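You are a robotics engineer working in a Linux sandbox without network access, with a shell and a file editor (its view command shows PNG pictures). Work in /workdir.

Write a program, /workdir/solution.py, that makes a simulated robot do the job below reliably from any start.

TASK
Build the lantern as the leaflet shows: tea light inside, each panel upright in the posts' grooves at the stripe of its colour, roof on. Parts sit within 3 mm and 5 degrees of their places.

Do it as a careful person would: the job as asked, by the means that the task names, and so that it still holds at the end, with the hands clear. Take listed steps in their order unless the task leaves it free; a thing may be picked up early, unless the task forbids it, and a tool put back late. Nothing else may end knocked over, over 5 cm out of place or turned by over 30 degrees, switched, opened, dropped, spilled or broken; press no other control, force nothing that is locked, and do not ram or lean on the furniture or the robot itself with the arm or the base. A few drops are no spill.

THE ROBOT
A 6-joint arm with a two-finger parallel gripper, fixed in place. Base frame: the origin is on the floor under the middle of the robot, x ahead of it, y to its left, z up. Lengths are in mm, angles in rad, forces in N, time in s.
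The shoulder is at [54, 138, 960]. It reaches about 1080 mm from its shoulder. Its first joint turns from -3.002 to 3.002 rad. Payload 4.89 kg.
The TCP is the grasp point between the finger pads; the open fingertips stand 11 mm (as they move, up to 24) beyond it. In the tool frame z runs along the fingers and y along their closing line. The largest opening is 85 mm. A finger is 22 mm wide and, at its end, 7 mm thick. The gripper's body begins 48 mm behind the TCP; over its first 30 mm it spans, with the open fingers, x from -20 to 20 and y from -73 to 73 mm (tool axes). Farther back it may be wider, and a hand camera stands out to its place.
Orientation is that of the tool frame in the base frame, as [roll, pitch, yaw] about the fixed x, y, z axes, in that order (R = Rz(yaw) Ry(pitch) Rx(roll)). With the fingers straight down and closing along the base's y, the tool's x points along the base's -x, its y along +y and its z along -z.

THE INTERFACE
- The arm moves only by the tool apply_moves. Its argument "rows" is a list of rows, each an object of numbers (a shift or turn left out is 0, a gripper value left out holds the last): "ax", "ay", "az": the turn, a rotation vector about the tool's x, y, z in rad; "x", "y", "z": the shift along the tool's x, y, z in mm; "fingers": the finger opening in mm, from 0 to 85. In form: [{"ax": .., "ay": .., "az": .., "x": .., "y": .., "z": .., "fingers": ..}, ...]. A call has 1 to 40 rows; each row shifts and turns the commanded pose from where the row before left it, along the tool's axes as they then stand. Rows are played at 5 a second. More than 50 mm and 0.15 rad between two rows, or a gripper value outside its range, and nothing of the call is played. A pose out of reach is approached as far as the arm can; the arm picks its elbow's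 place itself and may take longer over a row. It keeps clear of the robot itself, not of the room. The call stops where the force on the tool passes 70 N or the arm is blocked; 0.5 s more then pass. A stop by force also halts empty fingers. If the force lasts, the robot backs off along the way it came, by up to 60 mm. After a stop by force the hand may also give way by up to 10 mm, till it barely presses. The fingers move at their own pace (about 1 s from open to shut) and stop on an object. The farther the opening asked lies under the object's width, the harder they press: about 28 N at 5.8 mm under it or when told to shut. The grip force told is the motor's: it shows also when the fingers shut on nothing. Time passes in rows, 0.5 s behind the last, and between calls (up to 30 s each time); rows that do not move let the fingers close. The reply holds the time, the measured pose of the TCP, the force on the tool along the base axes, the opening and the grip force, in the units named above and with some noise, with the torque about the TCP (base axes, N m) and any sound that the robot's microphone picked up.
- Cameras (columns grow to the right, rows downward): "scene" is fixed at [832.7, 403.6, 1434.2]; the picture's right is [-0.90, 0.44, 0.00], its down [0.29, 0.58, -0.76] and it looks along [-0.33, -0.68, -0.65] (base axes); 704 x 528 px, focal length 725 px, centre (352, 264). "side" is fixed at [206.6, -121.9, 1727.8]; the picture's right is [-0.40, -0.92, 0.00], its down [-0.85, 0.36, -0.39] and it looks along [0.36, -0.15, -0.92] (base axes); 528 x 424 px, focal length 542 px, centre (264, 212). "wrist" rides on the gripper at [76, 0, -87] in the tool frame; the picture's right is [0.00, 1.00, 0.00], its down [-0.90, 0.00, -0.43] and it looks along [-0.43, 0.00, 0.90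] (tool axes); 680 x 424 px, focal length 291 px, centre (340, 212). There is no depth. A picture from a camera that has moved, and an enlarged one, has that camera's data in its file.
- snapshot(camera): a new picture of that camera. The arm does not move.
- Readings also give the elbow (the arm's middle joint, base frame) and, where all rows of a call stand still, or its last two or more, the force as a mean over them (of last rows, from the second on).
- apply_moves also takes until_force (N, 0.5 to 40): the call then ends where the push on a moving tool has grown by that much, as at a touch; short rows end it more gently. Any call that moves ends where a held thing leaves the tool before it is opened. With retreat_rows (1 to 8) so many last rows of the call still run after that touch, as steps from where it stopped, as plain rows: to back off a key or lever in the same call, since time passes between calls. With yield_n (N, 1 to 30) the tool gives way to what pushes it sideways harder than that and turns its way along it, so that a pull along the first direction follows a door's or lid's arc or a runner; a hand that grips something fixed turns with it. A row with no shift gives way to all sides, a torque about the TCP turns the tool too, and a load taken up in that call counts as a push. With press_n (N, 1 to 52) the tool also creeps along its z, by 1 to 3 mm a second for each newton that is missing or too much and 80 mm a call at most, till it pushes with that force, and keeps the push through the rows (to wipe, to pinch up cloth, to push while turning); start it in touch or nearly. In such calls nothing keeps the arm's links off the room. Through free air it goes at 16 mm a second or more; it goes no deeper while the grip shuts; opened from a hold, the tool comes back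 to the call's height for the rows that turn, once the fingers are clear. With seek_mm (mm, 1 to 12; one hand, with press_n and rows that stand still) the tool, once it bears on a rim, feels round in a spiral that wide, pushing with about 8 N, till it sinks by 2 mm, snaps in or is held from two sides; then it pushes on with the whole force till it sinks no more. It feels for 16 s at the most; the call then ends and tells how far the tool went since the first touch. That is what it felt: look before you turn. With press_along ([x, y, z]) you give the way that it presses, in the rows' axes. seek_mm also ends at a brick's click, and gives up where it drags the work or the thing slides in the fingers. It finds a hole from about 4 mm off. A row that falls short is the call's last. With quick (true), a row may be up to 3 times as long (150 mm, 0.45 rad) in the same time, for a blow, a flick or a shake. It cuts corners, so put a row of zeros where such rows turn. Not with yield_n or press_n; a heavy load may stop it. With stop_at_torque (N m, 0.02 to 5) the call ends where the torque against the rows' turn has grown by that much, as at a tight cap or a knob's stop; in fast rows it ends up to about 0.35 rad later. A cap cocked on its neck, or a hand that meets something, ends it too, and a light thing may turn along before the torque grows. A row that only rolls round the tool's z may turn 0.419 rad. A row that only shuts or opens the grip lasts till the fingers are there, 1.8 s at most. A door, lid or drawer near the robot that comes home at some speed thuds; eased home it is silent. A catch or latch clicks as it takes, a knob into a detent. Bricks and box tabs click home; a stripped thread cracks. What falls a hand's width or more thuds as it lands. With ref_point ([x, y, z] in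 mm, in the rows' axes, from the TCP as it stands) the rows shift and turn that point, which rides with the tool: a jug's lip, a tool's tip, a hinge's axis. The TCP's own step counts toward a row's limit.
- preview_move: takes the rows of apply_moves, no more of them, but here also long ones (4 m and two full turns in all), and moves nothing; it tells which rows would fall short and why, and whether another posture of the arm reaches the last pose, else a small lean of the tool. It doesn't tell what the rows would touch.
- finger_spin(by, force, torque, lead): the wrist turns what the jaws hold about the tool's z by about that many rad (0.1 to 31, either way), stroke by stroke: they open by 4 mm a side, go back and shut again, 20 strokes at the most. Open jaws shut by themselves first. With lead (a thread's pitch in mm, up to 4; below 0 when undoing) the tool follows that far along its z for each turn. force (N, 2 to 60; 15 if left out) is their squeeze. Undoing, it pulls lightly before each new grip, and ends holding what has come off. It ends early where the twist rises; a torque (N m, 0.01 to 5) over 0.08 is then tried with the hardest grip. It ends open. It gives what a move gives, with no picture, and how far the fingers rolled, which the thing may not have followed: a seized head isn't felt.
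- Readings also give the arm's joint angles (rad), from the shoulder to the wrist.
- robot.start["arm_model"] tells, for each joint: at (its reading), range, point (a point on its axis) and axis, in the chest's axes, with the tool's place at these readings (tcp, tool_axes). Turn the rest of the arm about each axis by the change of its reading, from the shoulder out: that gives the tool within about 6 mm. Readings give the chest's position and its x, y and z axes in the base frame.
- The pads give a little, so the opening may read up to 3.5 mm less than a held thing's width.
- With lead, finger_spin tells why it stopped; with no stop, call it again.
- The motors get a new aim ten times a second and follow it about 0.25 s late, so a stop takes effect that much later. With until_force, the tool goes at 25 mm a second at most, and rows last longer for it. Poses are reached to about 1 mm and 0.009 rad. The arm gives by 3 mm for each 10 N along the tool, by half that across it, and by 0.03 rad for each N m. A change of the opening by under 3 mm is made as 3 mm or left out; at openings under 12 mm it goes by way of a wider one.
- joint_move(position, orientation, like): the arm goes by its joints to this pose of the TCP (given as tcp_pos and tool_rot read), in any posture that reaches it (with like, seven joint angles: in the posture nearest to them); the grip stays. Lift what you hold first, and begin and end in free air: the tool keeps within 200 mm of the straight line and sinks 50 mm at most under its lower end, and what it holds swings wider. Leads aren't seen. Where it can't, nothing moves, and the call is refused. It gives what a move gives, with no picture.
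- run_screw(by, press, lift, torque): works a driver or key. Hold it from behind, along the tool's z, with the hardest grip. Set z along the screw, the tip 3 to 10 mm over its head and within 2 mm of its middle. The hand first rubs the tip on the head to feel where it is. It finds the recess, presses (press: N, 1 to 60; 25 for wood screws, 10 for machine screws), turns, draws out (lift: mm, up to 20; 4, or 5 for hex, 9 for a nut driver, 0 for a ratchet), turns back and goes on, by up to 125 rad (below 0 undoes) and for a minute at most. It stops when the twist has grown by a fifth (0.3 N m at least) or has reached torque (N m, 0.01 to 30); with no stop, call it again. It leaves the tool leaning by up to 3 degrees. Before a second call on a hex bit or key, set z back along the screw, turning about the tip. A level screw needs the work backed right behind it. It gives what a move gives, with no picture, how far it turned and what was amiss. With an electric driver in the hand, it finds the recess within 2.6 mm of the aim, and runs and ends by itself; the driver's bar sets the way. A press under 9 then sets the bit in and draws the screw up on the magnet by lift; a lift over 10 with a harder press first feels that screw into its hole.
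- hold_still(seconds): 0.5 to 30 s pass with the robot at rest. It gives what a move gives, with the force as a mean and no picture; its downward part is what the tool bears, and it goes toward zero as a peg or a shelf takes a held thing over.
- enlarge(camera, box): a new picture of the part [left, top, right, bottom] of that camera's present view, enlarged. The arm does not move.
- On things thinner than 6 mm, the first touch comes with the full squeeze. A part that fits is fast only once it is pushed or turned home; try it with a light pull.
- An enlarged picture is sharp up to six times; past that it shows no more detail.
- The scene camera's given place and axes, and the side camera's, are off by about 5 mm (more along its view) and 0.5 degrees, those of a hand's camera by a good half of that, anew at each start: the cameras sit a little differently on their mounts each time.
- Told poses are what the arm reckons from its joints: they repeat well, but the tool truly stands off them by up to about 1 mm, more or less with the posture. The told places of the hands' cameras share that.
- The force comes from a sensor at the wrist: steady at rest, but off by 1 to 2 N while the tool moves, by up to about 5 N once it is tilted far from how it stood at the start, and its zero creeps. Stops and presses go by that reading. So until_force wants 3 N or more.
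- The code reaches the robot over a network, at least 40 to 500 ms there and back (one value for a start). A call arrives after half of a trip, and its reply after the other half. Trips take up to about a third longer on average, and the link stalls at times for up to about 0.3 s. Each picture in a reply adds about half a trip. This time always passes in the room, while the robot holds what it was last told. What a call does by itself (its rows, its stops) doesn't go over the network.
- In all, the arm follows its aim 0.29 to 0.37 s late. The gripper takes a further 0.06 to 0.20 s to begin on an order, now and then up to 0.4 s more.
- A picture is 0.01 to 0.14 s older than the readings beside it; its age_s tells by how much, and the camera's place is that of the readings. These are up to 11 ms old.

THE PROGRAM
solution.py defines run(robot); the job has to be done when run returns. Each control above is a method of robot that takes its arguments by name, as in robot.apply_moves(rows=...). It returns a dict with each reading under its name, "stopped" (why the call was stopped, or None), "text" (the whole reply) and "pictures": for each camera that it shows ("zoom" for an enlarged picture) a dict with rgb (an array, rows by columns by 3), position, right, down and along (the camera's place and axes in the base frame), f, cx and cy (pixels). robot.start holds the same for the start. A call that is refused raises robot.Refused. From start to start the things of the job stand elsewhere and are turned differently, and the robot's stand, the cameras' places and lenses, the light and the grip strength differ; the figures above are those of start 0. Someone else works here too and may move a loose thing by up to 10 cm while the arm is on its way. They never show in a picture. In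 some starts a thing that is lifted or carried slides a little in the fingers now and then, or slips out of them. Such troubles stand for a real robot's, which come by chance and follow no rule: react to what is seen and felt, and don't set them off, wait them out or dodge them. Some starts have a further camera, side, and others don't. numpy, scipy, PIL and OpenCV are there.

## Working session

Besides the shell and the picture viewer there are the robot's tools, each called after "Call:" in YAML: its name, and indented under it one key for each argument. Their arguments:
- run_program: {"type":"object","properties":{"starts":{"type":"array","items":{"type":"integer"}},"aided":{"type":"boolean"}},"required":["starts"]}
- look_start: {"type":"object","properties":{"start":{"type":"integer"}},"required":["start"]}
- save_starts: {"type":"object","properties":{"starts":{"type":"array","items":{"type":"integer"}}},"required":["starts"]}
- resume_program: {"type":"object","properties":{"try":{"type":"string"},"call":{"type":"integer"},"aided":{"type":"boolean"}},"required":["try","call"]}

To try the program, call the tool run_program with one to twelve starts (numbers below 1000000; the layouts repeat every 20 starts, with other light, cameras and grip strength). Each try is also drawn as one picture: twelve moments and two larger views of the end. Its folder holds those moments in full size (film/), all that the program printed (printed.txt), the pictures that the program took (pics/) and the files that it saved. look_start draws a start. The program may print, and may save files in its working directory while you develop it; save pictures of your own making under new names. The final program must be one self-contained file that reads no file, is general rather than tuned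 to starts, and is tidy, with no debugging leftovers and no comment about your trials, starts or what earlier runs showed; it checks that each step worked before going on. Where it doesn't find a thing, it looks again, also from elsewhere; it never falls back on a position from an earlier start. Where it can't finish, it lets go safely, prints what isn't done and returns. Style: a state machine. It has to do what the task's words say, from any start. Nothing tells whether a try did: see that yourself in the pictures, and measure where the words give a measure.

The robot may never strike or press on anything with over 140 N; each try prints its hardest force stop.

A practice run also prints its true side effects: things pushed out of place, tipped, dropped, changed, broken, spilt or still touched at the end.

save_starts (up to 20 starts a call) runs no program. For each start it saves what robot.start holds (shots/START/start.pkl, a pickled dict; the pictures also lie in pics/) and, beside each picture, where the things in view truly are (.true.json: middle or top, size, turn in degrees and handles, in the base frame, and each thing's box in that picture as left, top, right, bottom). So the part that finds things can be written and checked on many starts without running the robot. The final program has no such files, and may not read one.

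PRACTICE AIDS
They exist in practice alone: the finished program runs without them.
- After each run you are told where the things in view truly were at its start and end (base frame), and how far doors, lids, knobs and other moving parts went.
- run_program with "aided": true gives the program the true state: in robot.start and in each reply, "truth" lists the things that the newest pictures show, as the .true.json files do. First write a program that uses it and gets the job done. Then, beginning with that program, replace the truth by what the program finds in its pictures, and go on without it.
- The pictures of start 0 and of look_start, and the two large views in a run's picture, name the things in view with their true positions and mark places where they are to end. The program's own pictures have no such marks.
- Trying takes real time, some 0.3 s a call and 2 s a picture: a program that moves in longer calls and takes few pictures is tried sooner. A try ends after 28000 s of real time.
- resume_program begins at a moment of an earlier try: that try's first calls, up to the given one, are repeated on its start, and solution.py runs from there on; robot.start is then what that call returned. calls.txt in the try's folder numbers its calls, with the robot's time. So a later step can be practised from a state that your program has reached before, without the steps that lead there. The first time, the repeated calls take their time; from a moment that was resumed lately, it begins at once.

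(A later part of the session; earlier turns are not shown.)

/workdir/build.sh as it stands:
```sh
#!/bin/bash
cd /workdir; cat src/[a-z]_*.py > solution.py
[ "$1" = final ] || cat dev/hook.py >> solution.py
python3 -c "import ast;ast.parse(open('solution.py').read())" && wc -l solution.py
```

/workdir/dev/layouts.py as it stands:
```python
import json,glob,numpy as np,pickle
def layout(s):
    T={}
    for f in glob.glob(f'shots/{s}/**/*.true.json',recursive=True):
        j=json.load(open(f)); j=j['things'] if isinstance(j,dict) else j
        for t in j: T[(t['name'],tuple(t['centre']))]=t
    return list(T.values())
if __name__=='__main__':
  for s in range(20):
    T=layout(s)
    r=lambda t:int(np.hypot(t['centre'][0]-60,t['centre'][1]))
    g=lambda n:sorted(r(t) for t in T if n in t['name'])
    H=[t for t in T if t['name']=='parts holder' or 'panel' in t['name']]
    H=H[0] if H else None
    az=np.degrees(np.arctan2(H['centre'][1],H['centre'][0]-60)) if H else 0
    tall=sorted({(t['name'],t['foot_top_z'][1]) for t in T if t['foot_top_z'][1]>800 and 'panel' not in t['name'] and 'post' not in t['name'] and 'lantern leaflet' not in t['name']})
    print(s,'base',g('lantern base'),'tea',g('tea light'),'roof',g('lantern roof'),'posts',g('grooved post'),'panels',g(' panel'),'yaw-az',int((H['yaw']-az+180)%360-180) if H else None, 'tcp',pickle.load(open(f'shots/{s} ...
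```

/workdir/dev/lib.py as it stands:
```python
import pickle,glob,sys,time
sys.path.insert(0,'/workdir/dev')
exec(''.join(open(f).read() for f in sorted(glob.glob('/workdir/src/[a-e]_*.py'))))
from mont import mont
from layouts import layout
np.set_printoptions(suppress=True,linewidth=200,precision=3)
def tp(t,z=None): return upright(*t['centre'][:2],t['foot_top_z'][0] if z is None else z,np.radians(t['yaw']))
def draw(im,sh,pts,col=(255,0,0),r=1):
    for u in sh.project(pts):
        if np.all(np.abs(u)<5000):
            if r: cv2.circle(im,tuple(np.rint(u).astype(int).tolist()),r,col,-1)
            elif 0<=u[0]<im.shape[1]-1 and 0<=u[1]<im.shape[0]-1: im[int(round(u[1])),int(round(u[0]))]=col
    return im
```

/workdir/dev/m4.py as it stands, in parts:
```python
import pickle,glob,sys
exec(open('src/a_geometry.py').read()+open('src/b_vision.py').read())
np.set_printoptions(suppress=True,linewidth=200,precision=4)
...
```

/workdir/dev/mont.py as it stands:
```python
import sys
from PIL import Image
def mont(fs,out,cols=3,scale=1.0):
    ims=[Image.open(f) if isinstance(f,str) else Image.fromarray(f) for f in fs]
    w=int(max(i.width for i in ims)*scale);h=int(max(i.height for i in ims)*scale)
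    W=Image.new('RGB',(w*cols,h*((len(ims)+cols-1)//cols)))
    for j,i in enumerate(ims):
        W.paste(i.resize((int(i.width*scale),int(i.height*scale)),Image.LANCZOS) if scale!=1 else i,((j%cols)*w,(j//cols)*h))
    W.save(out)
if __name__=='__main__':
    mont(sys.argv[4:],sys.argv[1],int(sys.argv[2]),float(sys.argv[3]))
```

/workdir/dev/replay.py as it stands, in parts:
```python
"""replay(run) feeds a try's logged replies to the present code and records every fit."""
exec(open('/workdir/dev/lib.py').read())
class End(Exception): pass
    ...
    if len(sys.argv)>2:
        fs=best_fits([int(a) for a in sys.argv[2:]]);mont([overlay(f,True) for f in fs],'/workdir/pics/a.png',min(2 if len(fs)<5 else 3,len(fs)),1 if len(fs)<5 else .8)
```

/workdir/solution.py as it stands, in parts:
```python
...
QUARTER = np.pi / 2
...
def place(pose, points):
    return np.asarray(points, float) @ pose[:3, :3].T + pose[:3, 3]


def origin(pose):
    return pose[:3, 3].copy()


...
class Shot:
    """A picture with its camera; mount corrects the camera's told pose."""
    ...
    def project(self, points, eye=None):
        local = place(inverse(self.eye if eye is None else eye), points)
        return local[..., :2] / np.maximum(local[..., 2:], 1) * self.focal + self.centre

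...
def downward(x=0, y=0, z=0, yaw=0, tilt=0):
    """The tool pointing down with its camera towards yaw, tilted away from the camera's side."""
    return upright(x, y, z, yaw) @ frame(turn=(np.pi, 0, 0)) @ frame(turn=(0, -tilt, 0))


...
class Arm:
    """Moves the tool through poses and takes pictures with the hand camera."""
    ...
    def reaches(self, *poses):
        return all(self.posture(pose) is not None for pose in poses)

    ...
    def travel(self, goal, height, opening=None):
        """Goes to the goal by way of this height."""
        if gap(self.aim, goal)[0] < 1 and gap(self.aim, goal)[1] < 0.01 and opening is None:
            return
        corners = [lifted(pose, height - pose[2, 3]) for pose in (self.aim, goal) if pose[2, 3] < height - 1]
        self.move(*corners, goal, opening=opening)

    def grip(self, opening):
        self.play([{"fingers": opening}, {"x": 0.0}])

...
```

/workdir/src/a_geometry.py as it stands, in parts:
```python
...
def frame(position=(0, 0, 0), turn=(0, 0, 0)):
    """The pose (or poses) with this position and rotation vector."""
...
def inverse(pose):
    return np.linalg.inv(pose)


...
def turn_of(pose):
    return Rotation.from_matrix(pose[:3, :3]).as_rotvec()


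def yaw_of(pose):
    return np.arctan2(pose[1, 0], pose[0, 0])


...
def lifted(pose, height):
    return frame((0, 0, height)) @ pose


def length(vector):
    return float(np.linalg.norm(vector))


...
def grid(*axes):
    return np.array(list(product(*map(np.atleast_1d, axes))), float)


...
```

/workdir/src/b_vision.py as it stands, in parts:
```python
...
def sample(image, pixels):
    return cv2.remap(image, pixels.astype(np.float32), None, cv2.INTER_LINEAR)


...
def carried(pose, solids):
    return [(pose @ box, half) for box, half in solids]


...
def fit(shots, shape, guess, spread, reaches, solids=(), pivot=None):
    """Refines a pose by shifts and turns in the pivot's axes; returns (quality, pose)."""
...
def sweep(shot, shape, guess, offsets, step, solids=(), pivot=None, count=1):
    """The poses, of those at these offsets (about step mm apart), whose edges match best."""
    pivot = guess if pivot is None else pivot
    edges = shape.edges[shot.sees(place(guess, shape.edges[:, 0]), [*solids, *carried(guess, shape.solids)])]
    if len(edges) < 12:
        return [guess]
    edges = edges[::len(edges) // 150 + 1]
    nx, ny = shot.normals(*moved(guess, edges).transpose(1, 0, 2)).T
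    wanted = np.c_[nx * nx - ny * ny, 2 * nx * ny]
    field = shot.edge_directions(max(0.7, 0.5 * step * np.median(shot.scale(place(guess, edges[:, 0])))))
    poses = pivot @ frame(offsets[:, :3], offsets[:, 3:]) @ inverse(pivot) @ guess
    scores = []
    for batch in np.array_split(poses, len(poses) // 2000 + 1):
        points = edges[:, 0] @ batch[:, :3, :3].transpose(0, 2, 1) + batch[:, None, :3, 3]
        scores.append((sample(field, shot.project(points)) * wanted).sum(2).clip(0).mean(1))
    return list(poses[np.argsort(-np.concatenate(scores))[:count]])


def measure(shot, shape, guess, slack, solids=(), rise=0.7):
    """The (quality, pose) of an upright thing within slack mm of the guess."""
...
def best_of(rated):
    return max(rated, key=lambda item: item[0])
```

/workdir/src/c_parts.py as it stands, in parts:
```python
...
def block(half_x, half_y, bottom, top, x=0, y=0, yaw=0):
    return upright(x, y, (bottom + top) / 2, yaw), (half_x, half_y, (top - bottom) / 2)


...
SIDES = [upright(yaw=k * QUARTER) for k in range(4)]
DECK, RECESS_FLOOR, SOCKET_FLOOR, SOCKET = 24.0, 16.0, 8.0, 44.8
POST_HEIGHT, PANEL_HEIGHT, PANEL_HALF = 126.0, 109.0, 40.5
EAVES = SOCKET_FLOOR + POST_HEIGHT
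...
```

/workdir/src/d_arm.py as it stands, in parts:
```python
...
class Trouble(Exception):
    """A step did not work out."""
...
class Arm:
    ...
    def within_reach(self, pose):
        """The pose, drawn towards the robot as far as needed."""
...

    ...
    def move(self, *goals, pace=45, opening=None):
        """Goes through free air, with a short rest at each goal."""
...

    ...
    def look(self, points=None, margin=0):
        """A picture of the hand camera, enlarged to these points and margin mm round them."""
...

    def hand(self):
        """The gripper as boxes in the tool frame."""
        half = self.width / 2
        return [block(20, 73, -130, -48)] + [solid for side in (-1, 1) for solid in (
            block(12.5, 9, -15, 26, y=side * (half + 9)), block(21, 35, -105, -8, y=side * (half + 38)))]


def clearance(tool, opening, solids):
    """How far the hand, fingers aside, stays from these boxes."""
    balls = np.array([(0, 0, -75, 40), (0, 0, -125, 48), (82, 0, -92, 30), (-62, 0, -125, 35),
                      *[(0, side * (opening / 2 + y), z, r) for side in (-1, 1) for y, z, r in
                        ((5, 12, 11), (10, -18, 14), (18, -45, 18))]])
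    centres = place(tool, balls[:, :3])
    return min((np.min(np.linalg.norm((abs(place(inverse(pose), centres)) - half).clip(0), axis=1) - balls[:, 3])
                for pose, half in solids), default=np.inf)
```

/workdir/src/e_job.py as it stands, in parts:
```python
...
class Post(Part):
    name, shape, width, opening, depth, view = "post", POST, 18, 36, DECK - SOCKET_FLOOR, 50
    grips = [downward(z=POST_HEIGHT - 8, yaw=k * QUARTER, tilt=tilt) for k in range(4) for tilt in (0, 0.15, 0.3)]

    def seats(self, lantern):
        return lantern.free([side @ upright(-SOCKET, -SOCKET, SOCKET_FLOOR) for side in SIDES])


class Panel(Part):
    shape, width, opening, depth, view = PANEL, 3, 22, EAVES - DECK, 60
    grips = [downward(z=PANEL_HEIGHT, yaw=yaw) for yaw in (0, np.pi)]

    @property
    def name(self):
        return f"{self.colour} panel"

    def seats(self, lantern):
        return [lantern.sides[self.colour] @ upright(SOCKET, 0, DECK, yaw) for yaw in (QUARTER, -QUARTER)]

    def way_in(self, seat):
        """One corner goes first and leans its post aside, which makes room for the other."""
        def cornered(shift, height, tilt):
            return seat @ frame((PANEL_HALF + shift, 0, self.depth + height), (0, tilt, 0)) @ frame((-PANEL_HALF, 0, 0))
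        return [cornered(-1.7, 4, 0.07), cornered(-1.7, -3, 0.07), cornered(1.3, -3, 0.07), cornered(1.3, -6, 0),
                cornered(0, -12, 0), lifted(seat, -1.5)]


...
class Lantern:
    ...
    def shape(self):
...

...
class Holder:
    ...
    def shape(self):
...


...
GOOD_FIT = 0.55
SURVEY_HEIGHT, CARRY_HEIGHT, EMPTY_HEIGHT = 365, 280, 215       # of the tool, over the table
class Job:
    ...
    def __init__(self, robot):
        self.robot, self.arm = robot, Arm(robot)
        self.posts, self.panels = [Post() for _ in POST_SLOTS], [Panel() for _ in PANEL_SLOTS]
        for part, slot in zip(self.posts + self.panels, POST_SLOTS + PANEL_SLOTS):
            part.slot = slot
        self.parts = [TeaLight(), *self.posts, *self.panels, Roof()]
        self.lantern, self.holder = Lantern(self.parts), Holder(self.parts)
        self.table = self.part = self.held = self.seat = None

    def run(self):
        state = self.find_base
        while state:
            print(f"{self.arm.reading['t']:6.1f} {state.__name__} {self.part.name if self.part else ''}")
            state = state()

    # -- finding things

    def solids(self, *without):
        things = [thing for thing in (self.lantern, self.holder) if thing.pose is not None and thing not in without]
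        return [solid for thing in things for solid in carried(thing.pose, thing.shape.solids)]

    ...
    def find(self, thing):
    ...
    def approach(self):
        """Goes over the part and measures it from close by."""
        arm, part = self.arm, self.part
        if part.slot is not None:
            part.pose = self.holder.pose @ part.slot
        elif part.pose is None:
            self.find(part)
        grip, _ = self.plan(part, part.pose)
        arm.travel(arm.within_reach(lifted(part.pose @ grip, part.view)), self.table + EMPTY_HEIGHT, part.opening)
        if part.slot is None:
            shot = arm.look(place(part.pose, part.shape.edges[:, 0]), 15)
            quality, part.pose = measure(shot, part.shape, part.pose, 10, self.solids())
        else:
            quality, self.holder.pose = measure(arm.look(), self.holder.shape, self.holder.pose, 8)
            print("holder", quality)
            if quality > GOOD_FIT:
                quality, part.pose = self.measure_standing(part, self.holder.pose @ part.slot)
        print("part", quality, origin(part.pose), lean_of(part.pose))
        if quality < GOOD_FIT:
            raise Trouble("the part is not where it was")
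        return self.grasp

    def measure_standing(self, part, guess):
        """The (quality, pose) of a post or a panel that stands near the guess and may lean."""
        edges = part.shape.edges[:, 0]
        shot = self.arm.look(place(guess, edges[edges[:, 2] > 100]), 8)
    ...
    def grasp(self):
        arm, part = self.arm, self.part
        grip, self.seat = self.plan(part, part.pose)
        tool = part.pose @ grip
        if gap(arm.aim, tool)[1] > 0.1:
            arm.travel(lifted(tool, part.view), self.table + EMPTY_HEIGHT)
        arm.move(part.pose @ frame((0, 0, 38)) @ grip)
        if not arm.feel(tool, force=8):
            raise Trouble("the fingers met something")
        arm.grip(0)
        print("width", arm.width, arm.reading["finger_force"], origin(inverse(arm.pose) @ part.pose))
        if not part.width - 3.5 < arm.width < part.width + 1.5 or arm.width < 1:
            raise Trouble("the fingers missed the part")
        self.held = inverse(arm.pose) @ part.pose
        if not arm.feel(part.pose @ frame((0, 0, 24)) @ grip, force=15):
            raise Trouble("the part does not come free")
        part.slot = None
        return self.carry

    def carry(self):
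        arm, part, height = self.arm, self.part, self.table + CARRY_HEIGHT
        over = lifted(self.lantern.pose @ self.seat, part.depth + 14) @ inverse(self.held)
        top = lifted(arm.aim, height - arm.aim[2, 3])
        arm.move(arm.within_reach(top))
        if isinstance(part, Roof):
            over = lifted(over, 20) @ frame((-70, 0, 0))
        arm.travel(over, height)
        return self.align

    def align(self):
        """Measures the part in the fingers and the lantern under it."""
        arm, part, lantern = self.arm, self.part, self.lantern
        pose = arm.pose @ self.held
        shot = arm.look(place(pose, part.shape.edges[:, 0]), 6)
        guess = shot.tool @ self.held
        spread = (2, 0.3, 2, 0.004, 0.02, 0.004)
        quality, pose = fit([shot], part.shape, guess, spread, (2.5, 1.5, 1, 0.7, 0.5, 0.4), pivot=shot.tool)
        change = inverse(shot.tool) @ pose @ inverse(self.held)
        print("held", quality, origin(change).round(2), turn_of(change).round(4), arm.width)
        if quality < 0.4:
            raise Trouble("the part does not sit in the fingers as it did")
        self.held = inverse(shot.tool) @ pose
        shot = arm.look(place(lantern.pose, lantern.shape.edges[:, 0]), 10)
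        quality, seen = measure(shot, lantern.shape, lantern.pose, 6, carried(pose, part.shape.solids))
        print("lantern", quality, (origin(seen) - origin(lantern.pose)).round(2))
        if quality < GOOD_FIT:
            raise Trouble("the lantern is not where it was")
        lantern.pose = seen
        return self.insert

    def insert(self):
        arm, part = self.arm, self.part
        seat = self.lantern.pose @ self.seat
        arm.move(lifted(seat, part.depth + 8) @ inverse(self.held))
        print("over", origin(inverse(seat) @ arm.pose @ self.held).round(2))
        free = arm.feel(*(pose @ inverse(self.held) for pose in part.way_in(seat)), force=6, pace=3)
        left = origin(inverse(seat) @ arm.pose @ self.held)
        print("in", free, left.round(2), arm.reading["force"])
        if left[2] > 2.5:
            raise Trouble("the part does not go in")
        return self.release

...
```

View /workdir/runs/010_start0/film.png

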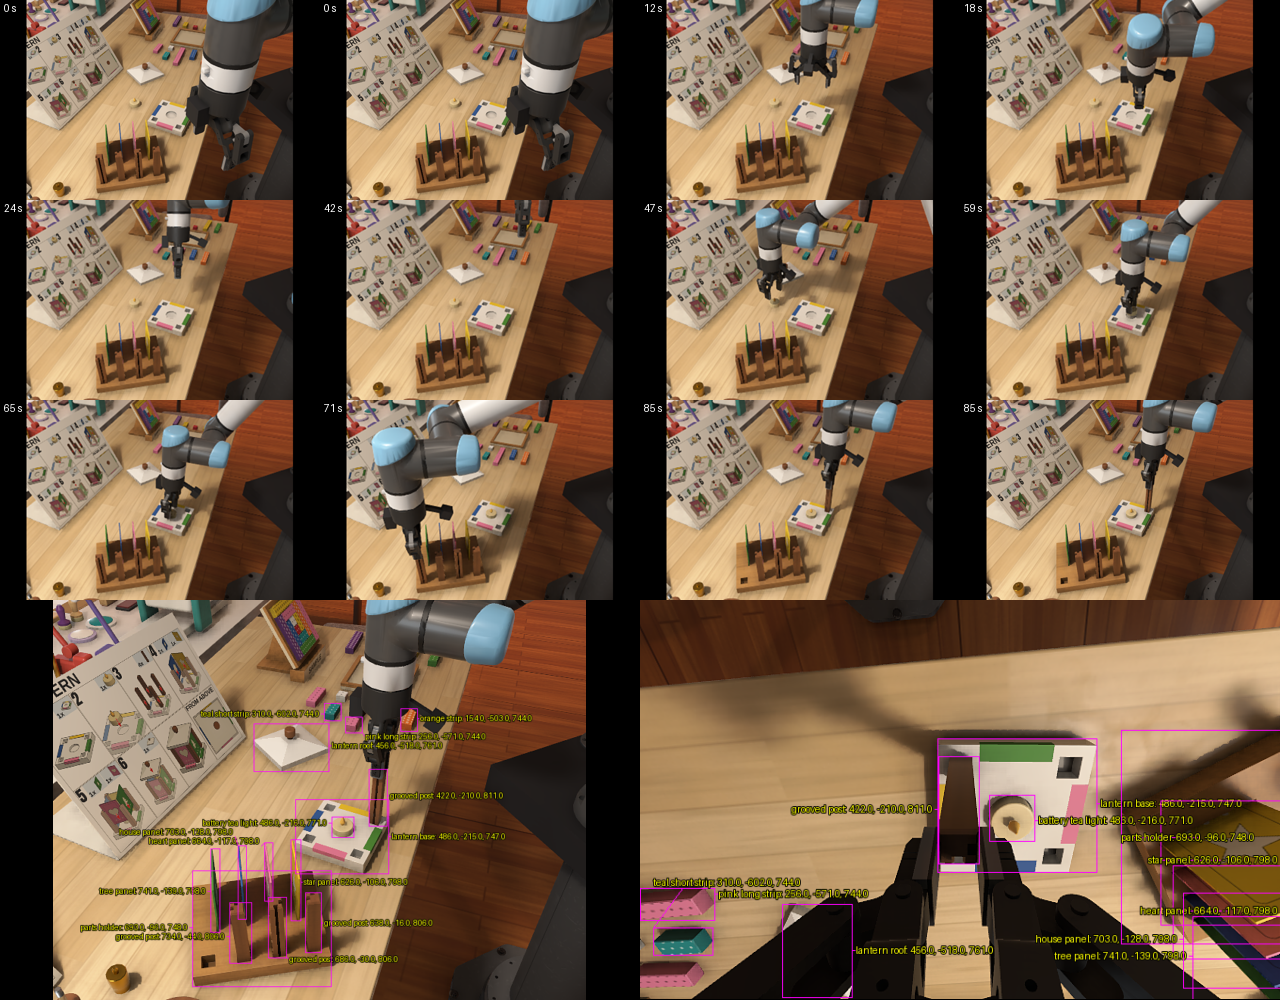

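```bash
cd /workdir; cat > dev/x7.py <<'E'
def run(robot):
    arm=Arm(robot); out=[]
    sc=Shot(robot.start['pictures']['scene'])
    P=origin(sc.eye)+560*sc.eye[:3,2]
    print(P)
    az=np.arctan2(*(origin(sc.eye)-P)[1::-1])
    for yaw,ws in((az,(85,36,22,3)),(az+QUARTER,(22,))):
        T=downward(*P,yaw)
        if not arm.reaches(T): T=downward(*P,yaw+np.pi)
        arm.travel(T,1050)
        for w in ws:
            arm.grip(w)
            u=sc.project(place(arm.pose,(0,0,-60)));h=105
            r=robot.enlarge(camera='scene',box=[int(u[0]-h*4/3),int(u[1]-h),int(u[0]+h*4/3),int(u[1]+h)])
            out.append((arm.pose,arm.width,r['pictures']['zoom']))
    import pickle;pickle.dump(out,open('out.pkl','wb'))
E
cat src/[a-d]_*.py dev/x7.py > solution.py
```

```text
(no output)
```

Call:
run_program:
  starts: [0]

```text
start 0: the program ran to its end; ended at 18 s after 12 calls; force stops 0; side effects: none; picture: runs/011_start0/film.png
truly, at the start (base frame, mm): lantern base middle [486.0, -215.0, 747.0], turned 130.0 degrees; grooved post middle [638.0, -16.0, 806.0], turned -106.0 degrees; grooved post middle [734.0, -44.0, 806.0], turned -106.0 degrees; grooved post middle [686.0, -30.0, 806.0], turned 74.0 degrees; grooved post middle [782.0, -57.0, 806.0], turned -16.0 degrees; heart panel middle [664.0, -117.0, 798.0], turned -106.0 degrees; tree panel middle [741.0, -139.0, 798.0], turned -106.0 degrees; star panel middle [626.0, -106.0, 798.0], turned -106.0 degrees; house panel middle [703.0, -128.0, 798.0], turned -106.0 degrees; battery tea light middle [574.0, -347.0, 753.0], turned 91.0 degrees; lantern roof middle [456.0, -518.0, 761.0], turned 99.0 degrees; pincushion top middle [742.0, 85.0, 754.0], turned 45.0 degrees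; china thimble middle [799.0, 141.0, 747.0], turned -135.0 degrees; parts holder middle [693.0, -96.0, 748.0], turned -106.0 degrees; upper tier middle [852.0, 17.0, 747.0], turned -135.0 degrees
truly, at the end (base frame, mm): lantern base middle [486.0, -215.0, 747.0], turned 130.0 degrees; grooved post middle [638.0, -16.0, 806.0], turned -106.0 degrees; grooved post middle [734.0, -44.0, 806.0], turned -106.0 degrees; grooved post middle [686.0, -30.0, 806.0], turned 74.0 degrees; grooved post middle [782.0, -57.0, 806.0], turned -16.0 degrees; heart panel middle [664.0, -117.0, 798.0], turned -106.0 degrees; tree panel middle [741.0, -139.0, 798.0], turned -106.0 degrees; star panel middle [626.0, -106.0, 798.0], turned -106.0 degrees; house panel middle [703.0, -128.0, 798.0], turned -106.0 degrees; battery tea light middle [574.0, -347.0, 753.0], turned 91.0 degrees; lantern roof middle [456.0, -518.0, 761.0], turned 99.0 degrees; pincushion top middle [742.0, 85.0, 754.0], turned 45.0 degrees; parts holder middle [693.0, -96.0, 748.0], turned -106.0 degrees; china thimble middle [799.0, 141.0, 747.0], turned -135.0 degrees; upper tier middle [852.0, 17.0, 747.0], turned -135.0 degrees; brass thumb nut middle [902.0, -89.0, 758.0], turned -135.0 degrees
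[ 645.84696321   21.31244469 1070.13658836]
```

```bash
cd /workdir; python3 - <<'E'
exec(open('dev/lib.py').read())
out=pickle.load(open('runs/011_start0/out.pkl','rb'));ims=[]
for i,(T,w,pic) in enumerate(out):
    sh=Shot(pic);s=3
    u,v=np.meshgrid(np.arange(-120,120,1/s),np.arange(-150,40,1/s))
    pts=np.dstack([0*u+10,u,v]) if i<4 else np.dstack([u,0*u,v])
    im=sample(pic['rgb'].astype(np.float32),sh.project(place(T,pts)));im=(255*(im/255)**.55).astype(np.uint8)
    for k in range(-120,120,20): cv2.line(im,((k+120)*s,0),((k+120)*s,570),(255,0,0) if k==0 else (0,160,255),1);cv2.putText(im,str(k),((k+120)*s+2,12),0,.4,(255,255,0))
    for k in range(-140,40,20): cv2.line(im,(0,(k+150)*s),(720,(k+150)*s),(255,0,0) if k==0 else (0,160,255),1);cv2.putText(im,str(k),(2,(k+150)*s-2),0,.4,(255,255,0))
    ims.append(im)
mont(ims[1:],'pics/a.png',2)
E
```

```text
(no output)
```

View /workdir/pics/a.png

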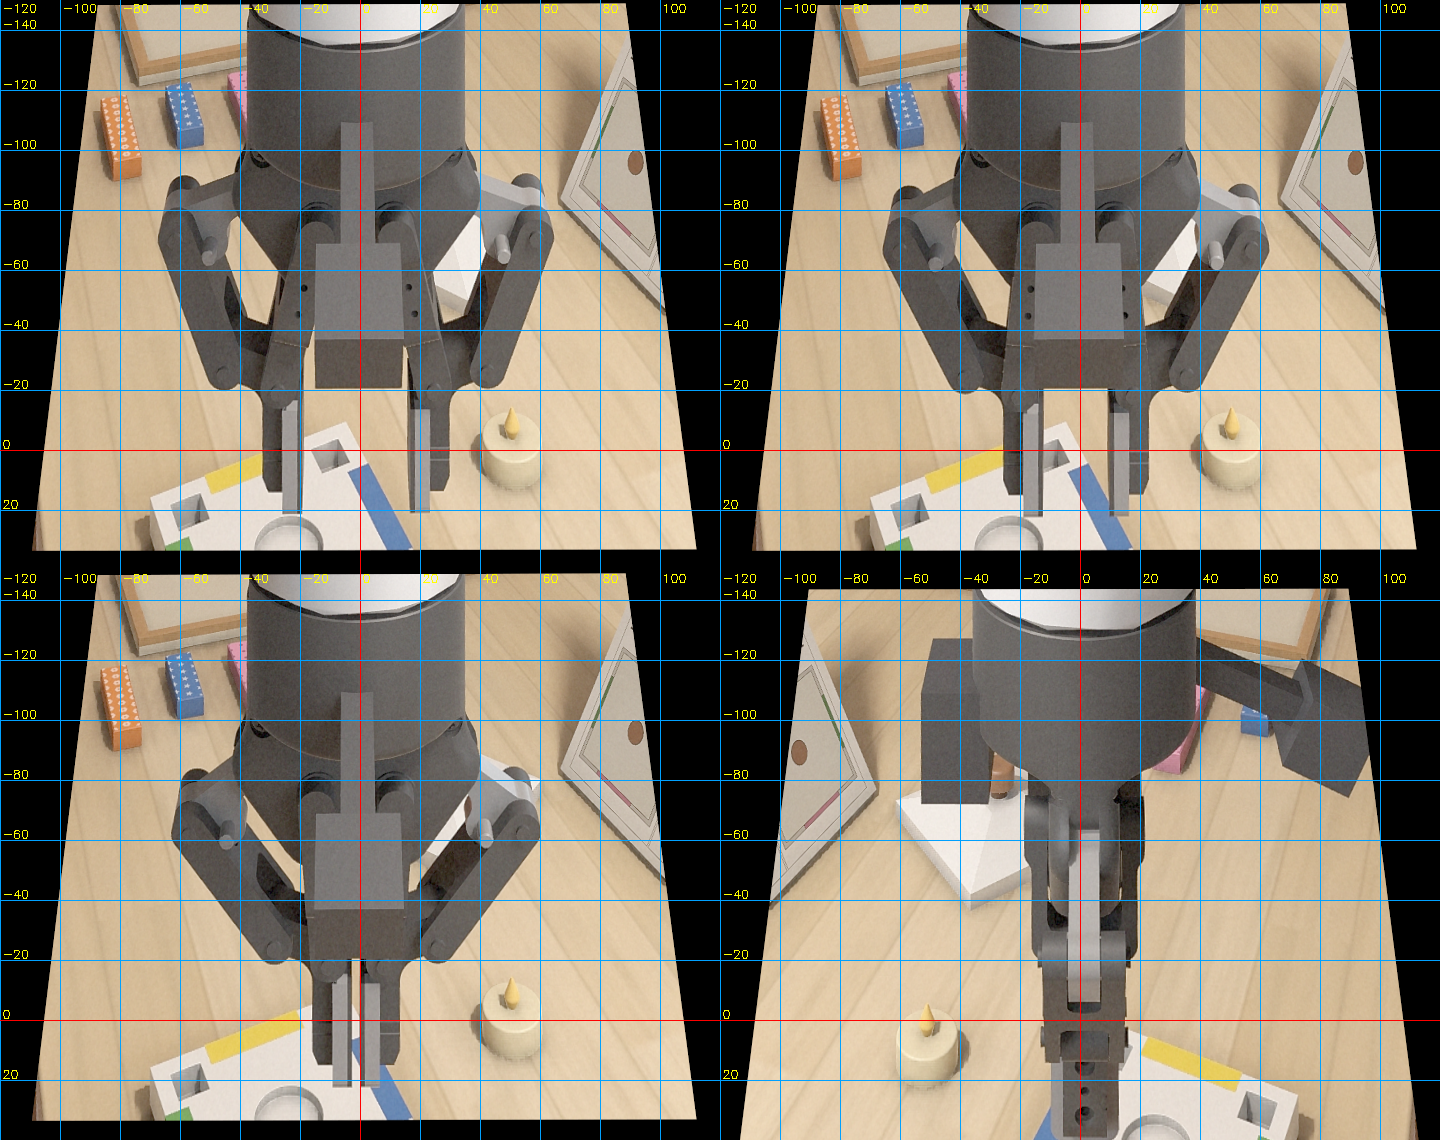

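```bash
cd /workdir; python3 - <<'E'
s=open('src/b_vision.py').read()
s=s.replace('''    return list(poses[np.argsort(-np.concatenate(scores))[:count]])
''','''    best = []
    for pose in poses[np.argsort(-np.concatenate(scores))[:300]]:
        if all(abs(place(pose - other, edges[:, 0])).max() > 2.5 * step for other in best) and len(best) < count:
            best.append(pose)
    return best
''')
open('src/b_vision.py','w').write(s)

s=open('src/c_parts.py').read()
s=s.replace("24.0, 16.0, 8.0, 44.8","24.0, 18.0, 8.0, 44.8")
open('src/c_parts.py','w').write(s)

s=open('src/d_arm.py').read()
i=s.index('    def hand(self):')
s=s[:i]+'''    def hand(self):
        """The gripper as boxes in the tool frame."""
        half = self.width / 2
        return [block(20, 42, -130, -48)] + [solid for side in (-1, 1) for solid in (
            block(12.5, 8, -20, 25, y=side * (half + 8)), block(20, 26, -90, -18, y=side * (half + 27)))]


def clearance(tool, opening, solids):
    """How far the hand stays from these boxes."""
    half = opening / 2
    balls = np.array([(0, 0, -105, 40), (82, 0, -97, 24), (-45, 0, -100, 22), (0, 0, -165, 48),
                      *[(x, side * y, z, radius) for side in (-1, 1) for x, y, z, radius in [
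                          (-5, half + 4, 18, 6), (5, half + 4, 18, 6), (0, half + 4, 0, 12),
                          (0, half + 22, -28, 11), (0, half / 2 + 40, -50, 12), (0, half / 4 + 52, -70, 13)]]])
    centres = place(tool, balls[:, :3])
    return min((np.min(np.linalg.norm((abs(place(inverse(pose), centres)) - size).clip(0), axis=1) - balls[:, 3])
                for pose, size in solids), default=np.inf)


'''
open('src/d_arm.py','w').write(s)

s=open('src/e_job.py').read()
s=s.replace('POST, 18, 36, DECK - SOCKET_FLOOR, 50','POST, 18, 32, DECK - SOCKET_FLOOR, 58').replace("downward(z=POST_HEIGHT - 8,","downward(z=POST_HEIGHT - 15,")
s=s.replace("PANEL, 3, 22, EAVES - DECK, 60","PANEL, 3, 20, EAVES - DECK, 70").replace("downward(z=PANEL_HEIGHT, yaw","downward(z=PANEL_HEIGHT - 13, yaw")
s=s.replace('''            state = state()
''','''            try:
                state = state()
            except Trouble as trouble:
                print("TROUBLE", trouble)
                self.troubles += 1
                state = self.recover if self.troubles < 5 else None
''').replace("self.table = self.part = self.held = self.seat = None","self.table = self.part = self.held = self.seat = None\n        self.troubles = 0")
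s=s.replace('''            quality, part.pose = measure(shot, part.shape, part.pose, 10, self.solids())
        else:
            quality, self.holder.pose = measure(arm.look(), self.holder.shape, self.holder.pose, 8)
            print("holder", quality)
            if quality > GOOD_FIT:
                quality, part.pose = self.measure_standing(part, self.holder.pose @ part.slot)
''','''            quality, part.pose = measure(shot, part.shape, part.pose, 10, self.solids())
            if quality < GOOD_FIT:
                print("MOVED", quality)
                self.find(part)
                return self.approach
        else:
            quality, self.holder.pose = measure(arm.look(), self.holder.shape, self.holder.pose, 8)
            print("holder", quality)
            if quality < 0.45:
                print("MOVED", quality)
                self.find(self.holder)
                return self.approach
            quality, part.pose = self.measure_standing(part, self.holder.pose @ part.slot)
''')
s=s.replace("arm.move(part.pose @ frame((0, 0, 38)) @ grip)","arm.move(part.pose @ frame((0, 0, part.view - 12)) @ grip)")
i=s.index('    def carry(self):');j=s.index('    def insert(self):')
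s=s[:i]+'''    def carry(self):
        arm, part, height = self.arm, self.part, self.table + CARRY_HEIGHT
        self.measure_held("lifted")
        top = lifted(arm.aim, height - arm.aim[2, 3])
        arm.move(arm.within_reach(top))
        self.measure_held("top")
        over = lifted(self.lantern.pose @ self.seat, part.depth + 14) @ inverse(self.held)
        arm.move(lifted(over, height - over[2, 3]))
        self.measure_held("across")
        over = lifted(self.lantern.pose @ self.seat, part.depth + 14) @ inverse(self.held)
        if isinstance(part, Roof):
            over = lifted(over, 20) @ frame((-70, 0, 0))
        arm.move(over)
        return self.align

    def measure_held(self, tag, closely=False):
        """Measures how the part sits in the fingers, where it may have slid and swung."""
        arm, part = self.arm, self.part
        points = part.shape.edges[:, 0]
        pose = arm.pose @ self.held
        shot = arm.look(np.vstack([place(pose, points), place(lifted(pose, -20), points)]), 10)
        pivot = downward(*place(shot.tool, (0, 0, 8)), yaw_of(shot.tool))
        offsets = grid(np.arange(-6, 6.1, 1.5), 0, np.arange(-3, 40, 1.5), 0, np.linspace(-0.24, 0.24, 41), 0)
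        guess = shot.tool @ self.held
        spread = (2, 0.3, 2, 0.004, 0.02, 0.004)
        starts = [guess, *sweep(shot, part.shape, guess, offsets, 1.5, pivot=pivot, count=3)]
        quality, pose = best_of(fit([shot], part.shape, start, spread, (2, 1.5, 1, 0.7, 0.5, 0.4), pivot=pivot) for start in starts)
        if closely and isinstance(part, (Post, Panel)):
            front = points[place(inverse(shot.tool) @ pose, points)[:, 0] > place(inverse(shot.tool) @ pose, (0, 0, 50))[0] - 10]
            shots = [arm.look(place(pose, front[end]), 4) for end in (front[:, 2] < 10, front[:, 2] > 100)]
            rough = quality, pose
            quality, pose = fit(shots, part.shape, pose, spread, (1, 0.7, 0.5, 0.4, 0.3), pivot=pivot)
            print("   rough", round(rough[0], 2), origin(inverse(rough[1]) @ pose).round(2), turn_of(inverse(rough[1]) @ pose).round(4))
        change = inverse(pivot) @ pose @ inverse(guess) @ pivot
        print("   held", tag, round(quality, 2), origin(change).round(2), turn_of(change).round(4), arm.width, "SLID" * (length(origin(change)) > 2.5))
        if quality < 0.3:
            raise Trouble("the part does not sit in the fingers as it did")
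        self.held = inverse(shot.tool) @ pose

    def align(self):
        """Measures the part in the fingers and the lantern under it."""
        arm, part, lantern = self.arm, self.part, self.lantern
        self.measure_held("over", closely=True)
        shot = arm.look(place(lantern.pose, lantern.shape.edges[:, 0]), 10)
        quality, seen = measure(shot, lantern.shape, lantern.pose, 6, carried(shot.tool @ self.held, part.shape.solids))
        print("lantern", round(quality, 2), (origin(seen) - origin(lantern.pose)).round(2))
        if quality < 0.45:
            raise Trouble("MOVED the lantern is not where it was")
        lantern.pose = seen
        return self.insert

    def recover(self):
        arm = self.arm
        if self.part is None or arm.width < 1 or arm.reading["finger_force"] < 5:
            self.arm.move(self.arm.within_reach(lifted(self.arm.aim, 100)))
            arm.look()
            self.robot.snapshot(camera="scene")
            return None
        arm.move(lifted(arm.aim, 15))
        return self.align

'''+s[j:]
open('src/e_job.py','w').write(s)
E
./build.sh
```

```text
1069 solution.py
```

Call:
run_program:
  starts: [0,1,2,3,4,5]

```text
start 0: the program ran to its end; ended at 281 s after 180 calls; force stops 0; side effects: luminary star is still touched; picture: runs/012_start0/film.png
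truly, at the start (base frame, mm): lantern base middle [486.0, -215.0, 747.0], turned 130.0 degrees; grooved post middle [638.0, -16.0, 806.0], turned -106.0 degrees; grooved post middle [734.0, -44.0, 806.0], turned -106.0 degrees; grooved post middle [686.0, -30.0, 806.0], turned 74.0 degrees; grooved post middle [782.0, -57.0, 806.0], turned -16.0 degrees; heart panel middle [664.0, -117.0, 798.0], turned -106.0 degrees; tree panel middle [741.0, -139.0, 798.0], turned -106.0 degrees; star panel middle [626.0, -106.0, 798.0], turned -106.0 degrees; house panel middle [703.0, -128.0, 798.0], turned -106.0 degrees; battery tea light middle [574.0, -347.0, 753.0], turned 91.0 degrees; lantern roof middle [456.0, -518.0, 761.0], turned 99.0 degrees; pincushion top middle [742.0, 85.0, 754.0], turned 45.0 degrees; china thimble middle [799.0, 141.0, 747.0], turned -135.0 degrees; parts holder middle [693.0, -96.0, 748.0], turned -106.0 degrees; upper tier middle [852.0, 17.0, 747.0], turned -135.0 degrees
truly, at the end (base frame, mm): lantern base middle [485.0, -215.0, 748.0], turned 130.0 degrees; grooved post middle [548.0, -221.0, 807.0], turned 130.0 degrees; grooved post middle [491.0, -151.0, 806.0], turned -140.0 degrees; grooved post middle [479.0, -278.0, 807.0], turned 39.0 degrees; grooved post middle [418.0, -205.0, 807.0], turned -51.0 degrees; heart panel middle [664.0, -117.0, 798.0], turned -106.0 degrees; tree panel middle [741.0, -139.0, 798.0], turned -106.0 degrees; star panel middle [450.0, -242.0, 891.0], turned -51.0 degrees; house panel middle [703.0, -128.0, 798.0], turned -106.0 degrees; battery tea light middle [485.0, -215.0, 772.0], turned 101.0 degrees; lantern roof middle [456.0, -518.0, 761.0], turned 99.0 degrees; parts holder middle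 [693.0, -96.0, 748.0], turned -106.0 degrees; lantern leaflet middle [756.0, -540.0, 868.0], turned -141.0 degrees; pink long strip middle [256.0, -571.0, 744.0], turned -134.0 degrees; teal short strip middle [310.0, -602.0, 744.0], turned -136.0 degrees; orange strip middle [154.0, -503.0, 744.0], turned -134.0 degrees
TROUBLE the part does not go in

start 1: the program ran to its end; ended at 161 s after 112 calls; force stops 0; side effects: luminary post is still touched; picture: runs/012_start1/film.png
truly, at the start (base frame, mm): lantern base middle [457.0, -318.0, 747.0], turned 90.0 degrees; grooved post middle [690.0, -2.0, 806.0], turned -156.0 degrees; grooved post middle [731.0, -94.0, 806.0], turned -156.0 degrees; grooved post middle [710.0, -48.0, 806.0], turned 24.0 degrees; grooved post middle [751.0, -139.0, 806.0], turned -66.0 degrees; heart panel middle [629.0, -87.0, 798.0], turned -156.0 degrees; tree panel middle [662.0, -160.0, 798.0], turned -156.0 degrees; star panel middle [613.0, -51.0, 798.0], turned -156.0 degrees; house panel middle [646.0, -124.0, 798.0], turned -156.0 degrees; battery tea light middle [339.0, -391.0, 753.0], turned 167.0 degrees; lantern roof middle [465.0, -625.0, 761.0], turned 26.0 degrees; parts holder middle [665.0, -96.0, 748.0], turned -156.0 degrees
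truly, at the end (base frame, mm): lantern base middle [457.0, -317.0, 747.0], turned 90.0 degrees; grooved post middle [690.0, -2.0, 806.0], turned -156.0 degrees; grooved post middle [503.0, -270.0, 822.0], turned 180.0 degrees; grooved post middle [710.0, -48.0, 806.0], turned 24.0 degrees; grooved post middle [412.0, -272.0, 806.0], turned -90.0 degrees; heart panel middle [629.0, -87.0, 798.0], turned -156.0 degrees; tree panel middle [662.0, -160.0, 798.0], turned -156.0 degrees; star panel middle [613.0, -51.0, 798.0], turned -156.0 degrees; house panel middle [646.0, -124.0, 798.0], turned -156.0 degrees; battery tea light middle [457.0, -318.0, 771.0], turned 137.0 degrees; lantern roof middle [465.0, -625.0, 761.0], turned 26.0 degrees; parts holder middle [665.0, -96.0, 748.0], turned -156.0 degrees; lantern leaflet middle [781.0, -399.0, 868.0], turned -129.0 degrees; teal short strip middle [275.0, -566.0, 744.0], turned -136.0 degrees; pink long strip middle [221.0, -536.0, 744.0], turned -134.0 degrees; brass thumb nut middle [866.0, -53.0, 758.0], turned -135.0 degrees
TROUBLE the part does not go in

start 2: the program ran to its end; ended at 270 s after 182 calls; force stops 0; side effects: luminary star is still touched; picture: runs/012_start2/film.png
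truly, at the start (base frame, mm): lantern base middle [495.0, -259.0, 747.0], turned 136.0 degrees; grooved post middle [721.0, -27.0, 806.0], turned -147.0 degrees; grooved post middle [775.0, -112.0, 806.0], turned -147.0 degrees; grooved post middle [748.0, -69.0, 806.0], turned 33.0 degrees; grooved post middle [802.0, -154.0, 806.0], turned -57.0 degrees; heart panel middle [674.0, -121.0, 798.0], turned -147.0 degrees; tree panel middle [717.0, -188.0, 798.0], turned -147.0 degrees; star panel middle [652.0, -87.0, 798.0], turned -147.0 degrees; house panel middle [695.0, -154.0, 798.0], turned -147.0 degrees; battery tea light middle [328.0, -289.0, 753.0], turned -176.0 degrees; lantern roof middle [465.0, -454.0, 761.0], turned -150.0 degrees; parts holder middle [710.0, -123.0, 748.0], turned -147.0 degrees; pincushion top middle [742.0, 155.0, 754.0], turned 45.0 degrees; upper tier middle [852.0, 88.0, 747.0], turned -135.0 degrees; brass thumb nut middle [902.0, -18.0, 758.0], turned -135.0 degrees; china thimble middle [799.0, 212.0, 747.0], turned -135.0 degrees
truly, at the end (base frame, mm): lantern base middle [492.0, -259.0, 747.0], turned 134.0 degrees; grooved post middle [555.0, -260.0, 806.0], turned 134.0 degrees; grooved post middle [492.0, -196.0, 806.0], turned -136.0 degrees; grooved post middle [491.0, -323.0, 806.0], turned 44.0 degrees; grooved post middle [426.0, -256.0, 806.0], turned -46.0 degrees; heart panel middle [674.0, -121.0, 798.0], turned -147.0 degrees; tree panel middle [717.0, -188.0, 798.0], turned -147.0 degrees; star panel middle [462.0, -294.0, 892.0], turned 135.0 degrees; house panel middle [695.0, -154.0, 798.0], turned -147.0 degrees; battery tea light middle [491.0, -259.0, 771.0], turned -161.0 degrees; lantern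 roof middle [465.0, -454.0, 761.0], turned -150.0 degrees; lantern leaflet middle [742.0, -496.0, 868.0], turned -134.0 degrees; teal short strip middle [310.0, -531.0, 744.0], turned -136.0 degrees; parts holder middle [710.0, -123.0, 748.0], turned -147.0 degrees; pink long strip middle [256.0, -501.0, 744.0], turned -134.0 degrees; pink short strip middle [315.0, -611.0, 744.0], turned -138.0 degrees
TROUBLE the part does not go in

start 3: the program ran to its end; ended at 227 s after 180 calls; force stops 0; side effects: luminary star is still touched; picture: runs/012_start3/film.png
truly, at the start (base frame, mm): lantern base middle [593.0, -266.0, 747.0], turned -94.0 degrees; grooved post middle [833.0, -142.0, 806.0], turned -131.0 degrees; grooved post middle [908.0, -208.0, 806.0], turned -131.0 degrees; grooved post middle [870.0, -175.0, 806.0], turned 49.0 degrees; grooved post middle [945.0, -241.0, 806.0], turned -41.0 degrees; heart panel middle [813.0, -245.0, 798.0], turned -131.0 degrees; tree panel middle [873.0, -298.0, 798.0], turned -131.0 degrees; star panel middle [783.0, -218.0, 798.0], turned -131.0 degrees; house panel middle [843.0, -271.0, 798.0], turned -131.0 degrees; battery tea light middle [430.0, -379.0, 753.0], turned -76.0 degrees; lantern roof middle [570.0, -501.0, 761.0], turned -146.0 degrees; pincushion top middle [849.0, 49.0, 754.0], turned 45.0 degrees; china thimble middle [905.0, 106.0, 747.0], turned -135.0 degrees; upper tier middle [958.0, -18.0, 747.0], turned -135.0 degrees
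truly, at the end (base frame, mm): lantern base middle [593.0, -265.0, 747.0], turned -94.0 degrees; grooved post middle [641.0, -224.0, 806.0], turned 176.0 degrees; grooved post middle [551.0, -218.0, 806.0], turned -93.0 degrees; grooved post middle [635.0, -313.0, 806.0], turned 176.0 degrees; grooved post middle [545.0, -307.0, 806.0], turned -4.0 degrees; heart panel middle [813.0, -245.0, 798.0], turned -131.0 degrees; tree panel middle [873.0, -298.0, 798.0], turned -131.0 degrees; star panel middle [639.0, -263.0, 922.0], turned 86.0 degrees; house panel middle [843.0, -271.0, 798.0], turned -131.0 degrees; battery tea light middle [593.0, -265.0, 771.0], turned -49.0 degrees; lantern roof middle [570.0, -501.0, 761.0], turned -146.0 degrees; parts holder middle [849.0, -238.0, 748.0], turned -131.0 degrees; lantern leaflet middle [816.0, -599.0, 868.0], turned -136.0 degrees; pincushion top middle [849.0, 49.0, 754.0], turned 45.0 degrees; brass thumb nut middle [1008.0, -124.0, 758.0], turned -135.0 degrees
TROUBLE the part does not go in

start 4: the program ran to its end; ended at 246 s after 178 calls; force stops 0; side effects: luminary star is still touched; picture: runs/012_start4/film.png
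truly, at the start (base frame, mm): lantern base middle [558.0, -224.0, 747.0], turned -61.0 degrees; grooved post middle [789.0, -180.0, 806.0], turned -129.0 degrees; grooved post middle [867.0, -243.0, 806.0], turned -129.0 degrees; grooved post middle [828.0, -212.0, 806.0], turned 51.0 degrees; grooved post middle [906.0, -274.0, 806.0], turned -39.0 degrees; heart panel middle [774.0, -284.0, 798.0], turned -129.0 degrees; tree panel middle [837.0, -334.0, 798.0], turned -129.0 degrees; star panel middle [743.0, -259.0, 798.0], turned -129.0 degrees; house panel middle [806.0, -309.0, 798.0], turned -129.0 degrees; battery tea light middle [636.0, -344.0, 753.0], turned 169.0 degrees; lantern roof middle [566.0, -597.0, 761.0], turned -143.0 degrees; orange strip middle [260.0, -539.0, 744.0], turned -134.0 degrees; blue short strip middle [294.0, -590.0, 744.0], turned -133.0 degrees; pink long strip middle [362.0, -607.0, 744.0], turned -134.0 degrees; teal short strip middle [416.0, -637.0, 744.0], turned -136.0 degrees; white square middle [362.0, -692.0, 744.0], turned -138.0 degrees
truly, at the end (base frame, mm): lantern base middle [558.0, -224.0, 747.0], turned -61.0 degrees; grooved post middle [619.0, -242.0, 806.0], turned 119.0 degrees; grooved post middle [576.0, -163.0, 806.0], turned -152.0 degrees; grooved post middle [540.0, -285.0, 806.0], turned 29.0 degrees; grooved post middle [497.0, -206.0, 806.0], turned -61.0 degrees; heart panel middle [774.0, -284.0, 798.0], turned -129.0 degrees; tree panel middle [837.0, -334.0, 798.0], turned -129.0 degrees; star panel middle [596.0, -199.0, 923.0], turned 119.0 degrees; house panel middle [806.0, -309.0, 798.0], turned -129.0 degrees; battery tea light middle [558.0, -224.0, 771.0], turned -165.0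 degrees; lantern roof middle [566.0, -597.0, 761.0], turned -143.0 degrees; parts holder middle [810.0, -275.0, 748.0], turned -129.0 degrees; pincushion top middle [849.0, 49.0, 754.0], turned 45.0 degrees; lantern leaflet middle [925.0, -478.0, 868.0], turned -137.0 degrees
TROUBLE the part does not go in

start 5: the program ran to its end; ended at 250 s after 178 calls; force stops 0; side effects: luminary star is still touched; picture: runs/012_start5/film.png
truly, at the start (base frame, mm): lantern base middle [471.0, -395.0, 747.0], turned 53.0 degrees; grooved post middle [698.0, -204.0, 806.0], turned -107.0 degrees; grooved post middle [794.0, -233.0, 806.0], turned -107.0 degrees; grooved post middle [746.0, -219.0, 806.0], turned 73.0 degrees; grooved post middle [842.0, -248.0, 806.0], turned -17.0 degrees; heart panel middle [723.0, -306.0, 798.0], turned -107.0 degrees; tree panel middle [799.0, -329.0, 798.0], turned -107.0 degrees; star panel middle [684.0, -294.0, 798.0], turned -107.0 degrees; house panel middle [761.0, -318.0, 798.0], turned -107.0 degrees; battery tea light middle [370.0, -460.0, 753.0], turned -167.0 degrees; lantern roof middle [494.0, -633.0, 761.0], turned -128.0 degrees; pincushion top middle [778.0, -21.0, 754.0], turned 45.0 degrees; parts holder middle [752.0, -285.0, 748.0], turned -107.0 degrees
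truly, at the end (base frame, mm): lantern base middle [471.0, -395.0, 747.0], turned 53.0 degrees; grooved post middle [534.0, -386.0, 806.0], turned 142.0 degrees; grooved post middle [462.0, -332.0, 806.0], turned -127.0 degrees; grooved post middle [480.0, -458.0, 806.0], turned 52.0 degrees; grooved post middle [408.0, -404.0, 806.0], turned -37.0 degrees; heart panel middle [723.0, -306.0, 798.0], turned -107.0 degrees; tree panel middle [799.0, -329.0, 798.0], turned -107.0 degrees; star panel middle [441.0, -360.0, 922.0], turned -127.0 degrees; house panel middle [761.0, -318.0, 798.0], turned -107.0 degrees; battery tea light middle [471.0, -394.0, 771.0], turned -144.0 degrees; lantern roof middle [494.0, -633.0, 761.0], turned -128.0 degrees; parts holder middle [752.0, -285.0, 748.0], turned -107.0 degrees; pink long strip middle [291.0, -677.0, 744.0], turned -134.0 degrees; orange strip middle [190.0, -610.0, 744.0], turned -134.0 degrees; teal short strip middle [346.0, -708.0, 744.0], turned -136.0 degrees; blue short strip middle [223.0, -660.0, 744.0], turned -133.0 degrees
TROUBLE the part does not go in
```

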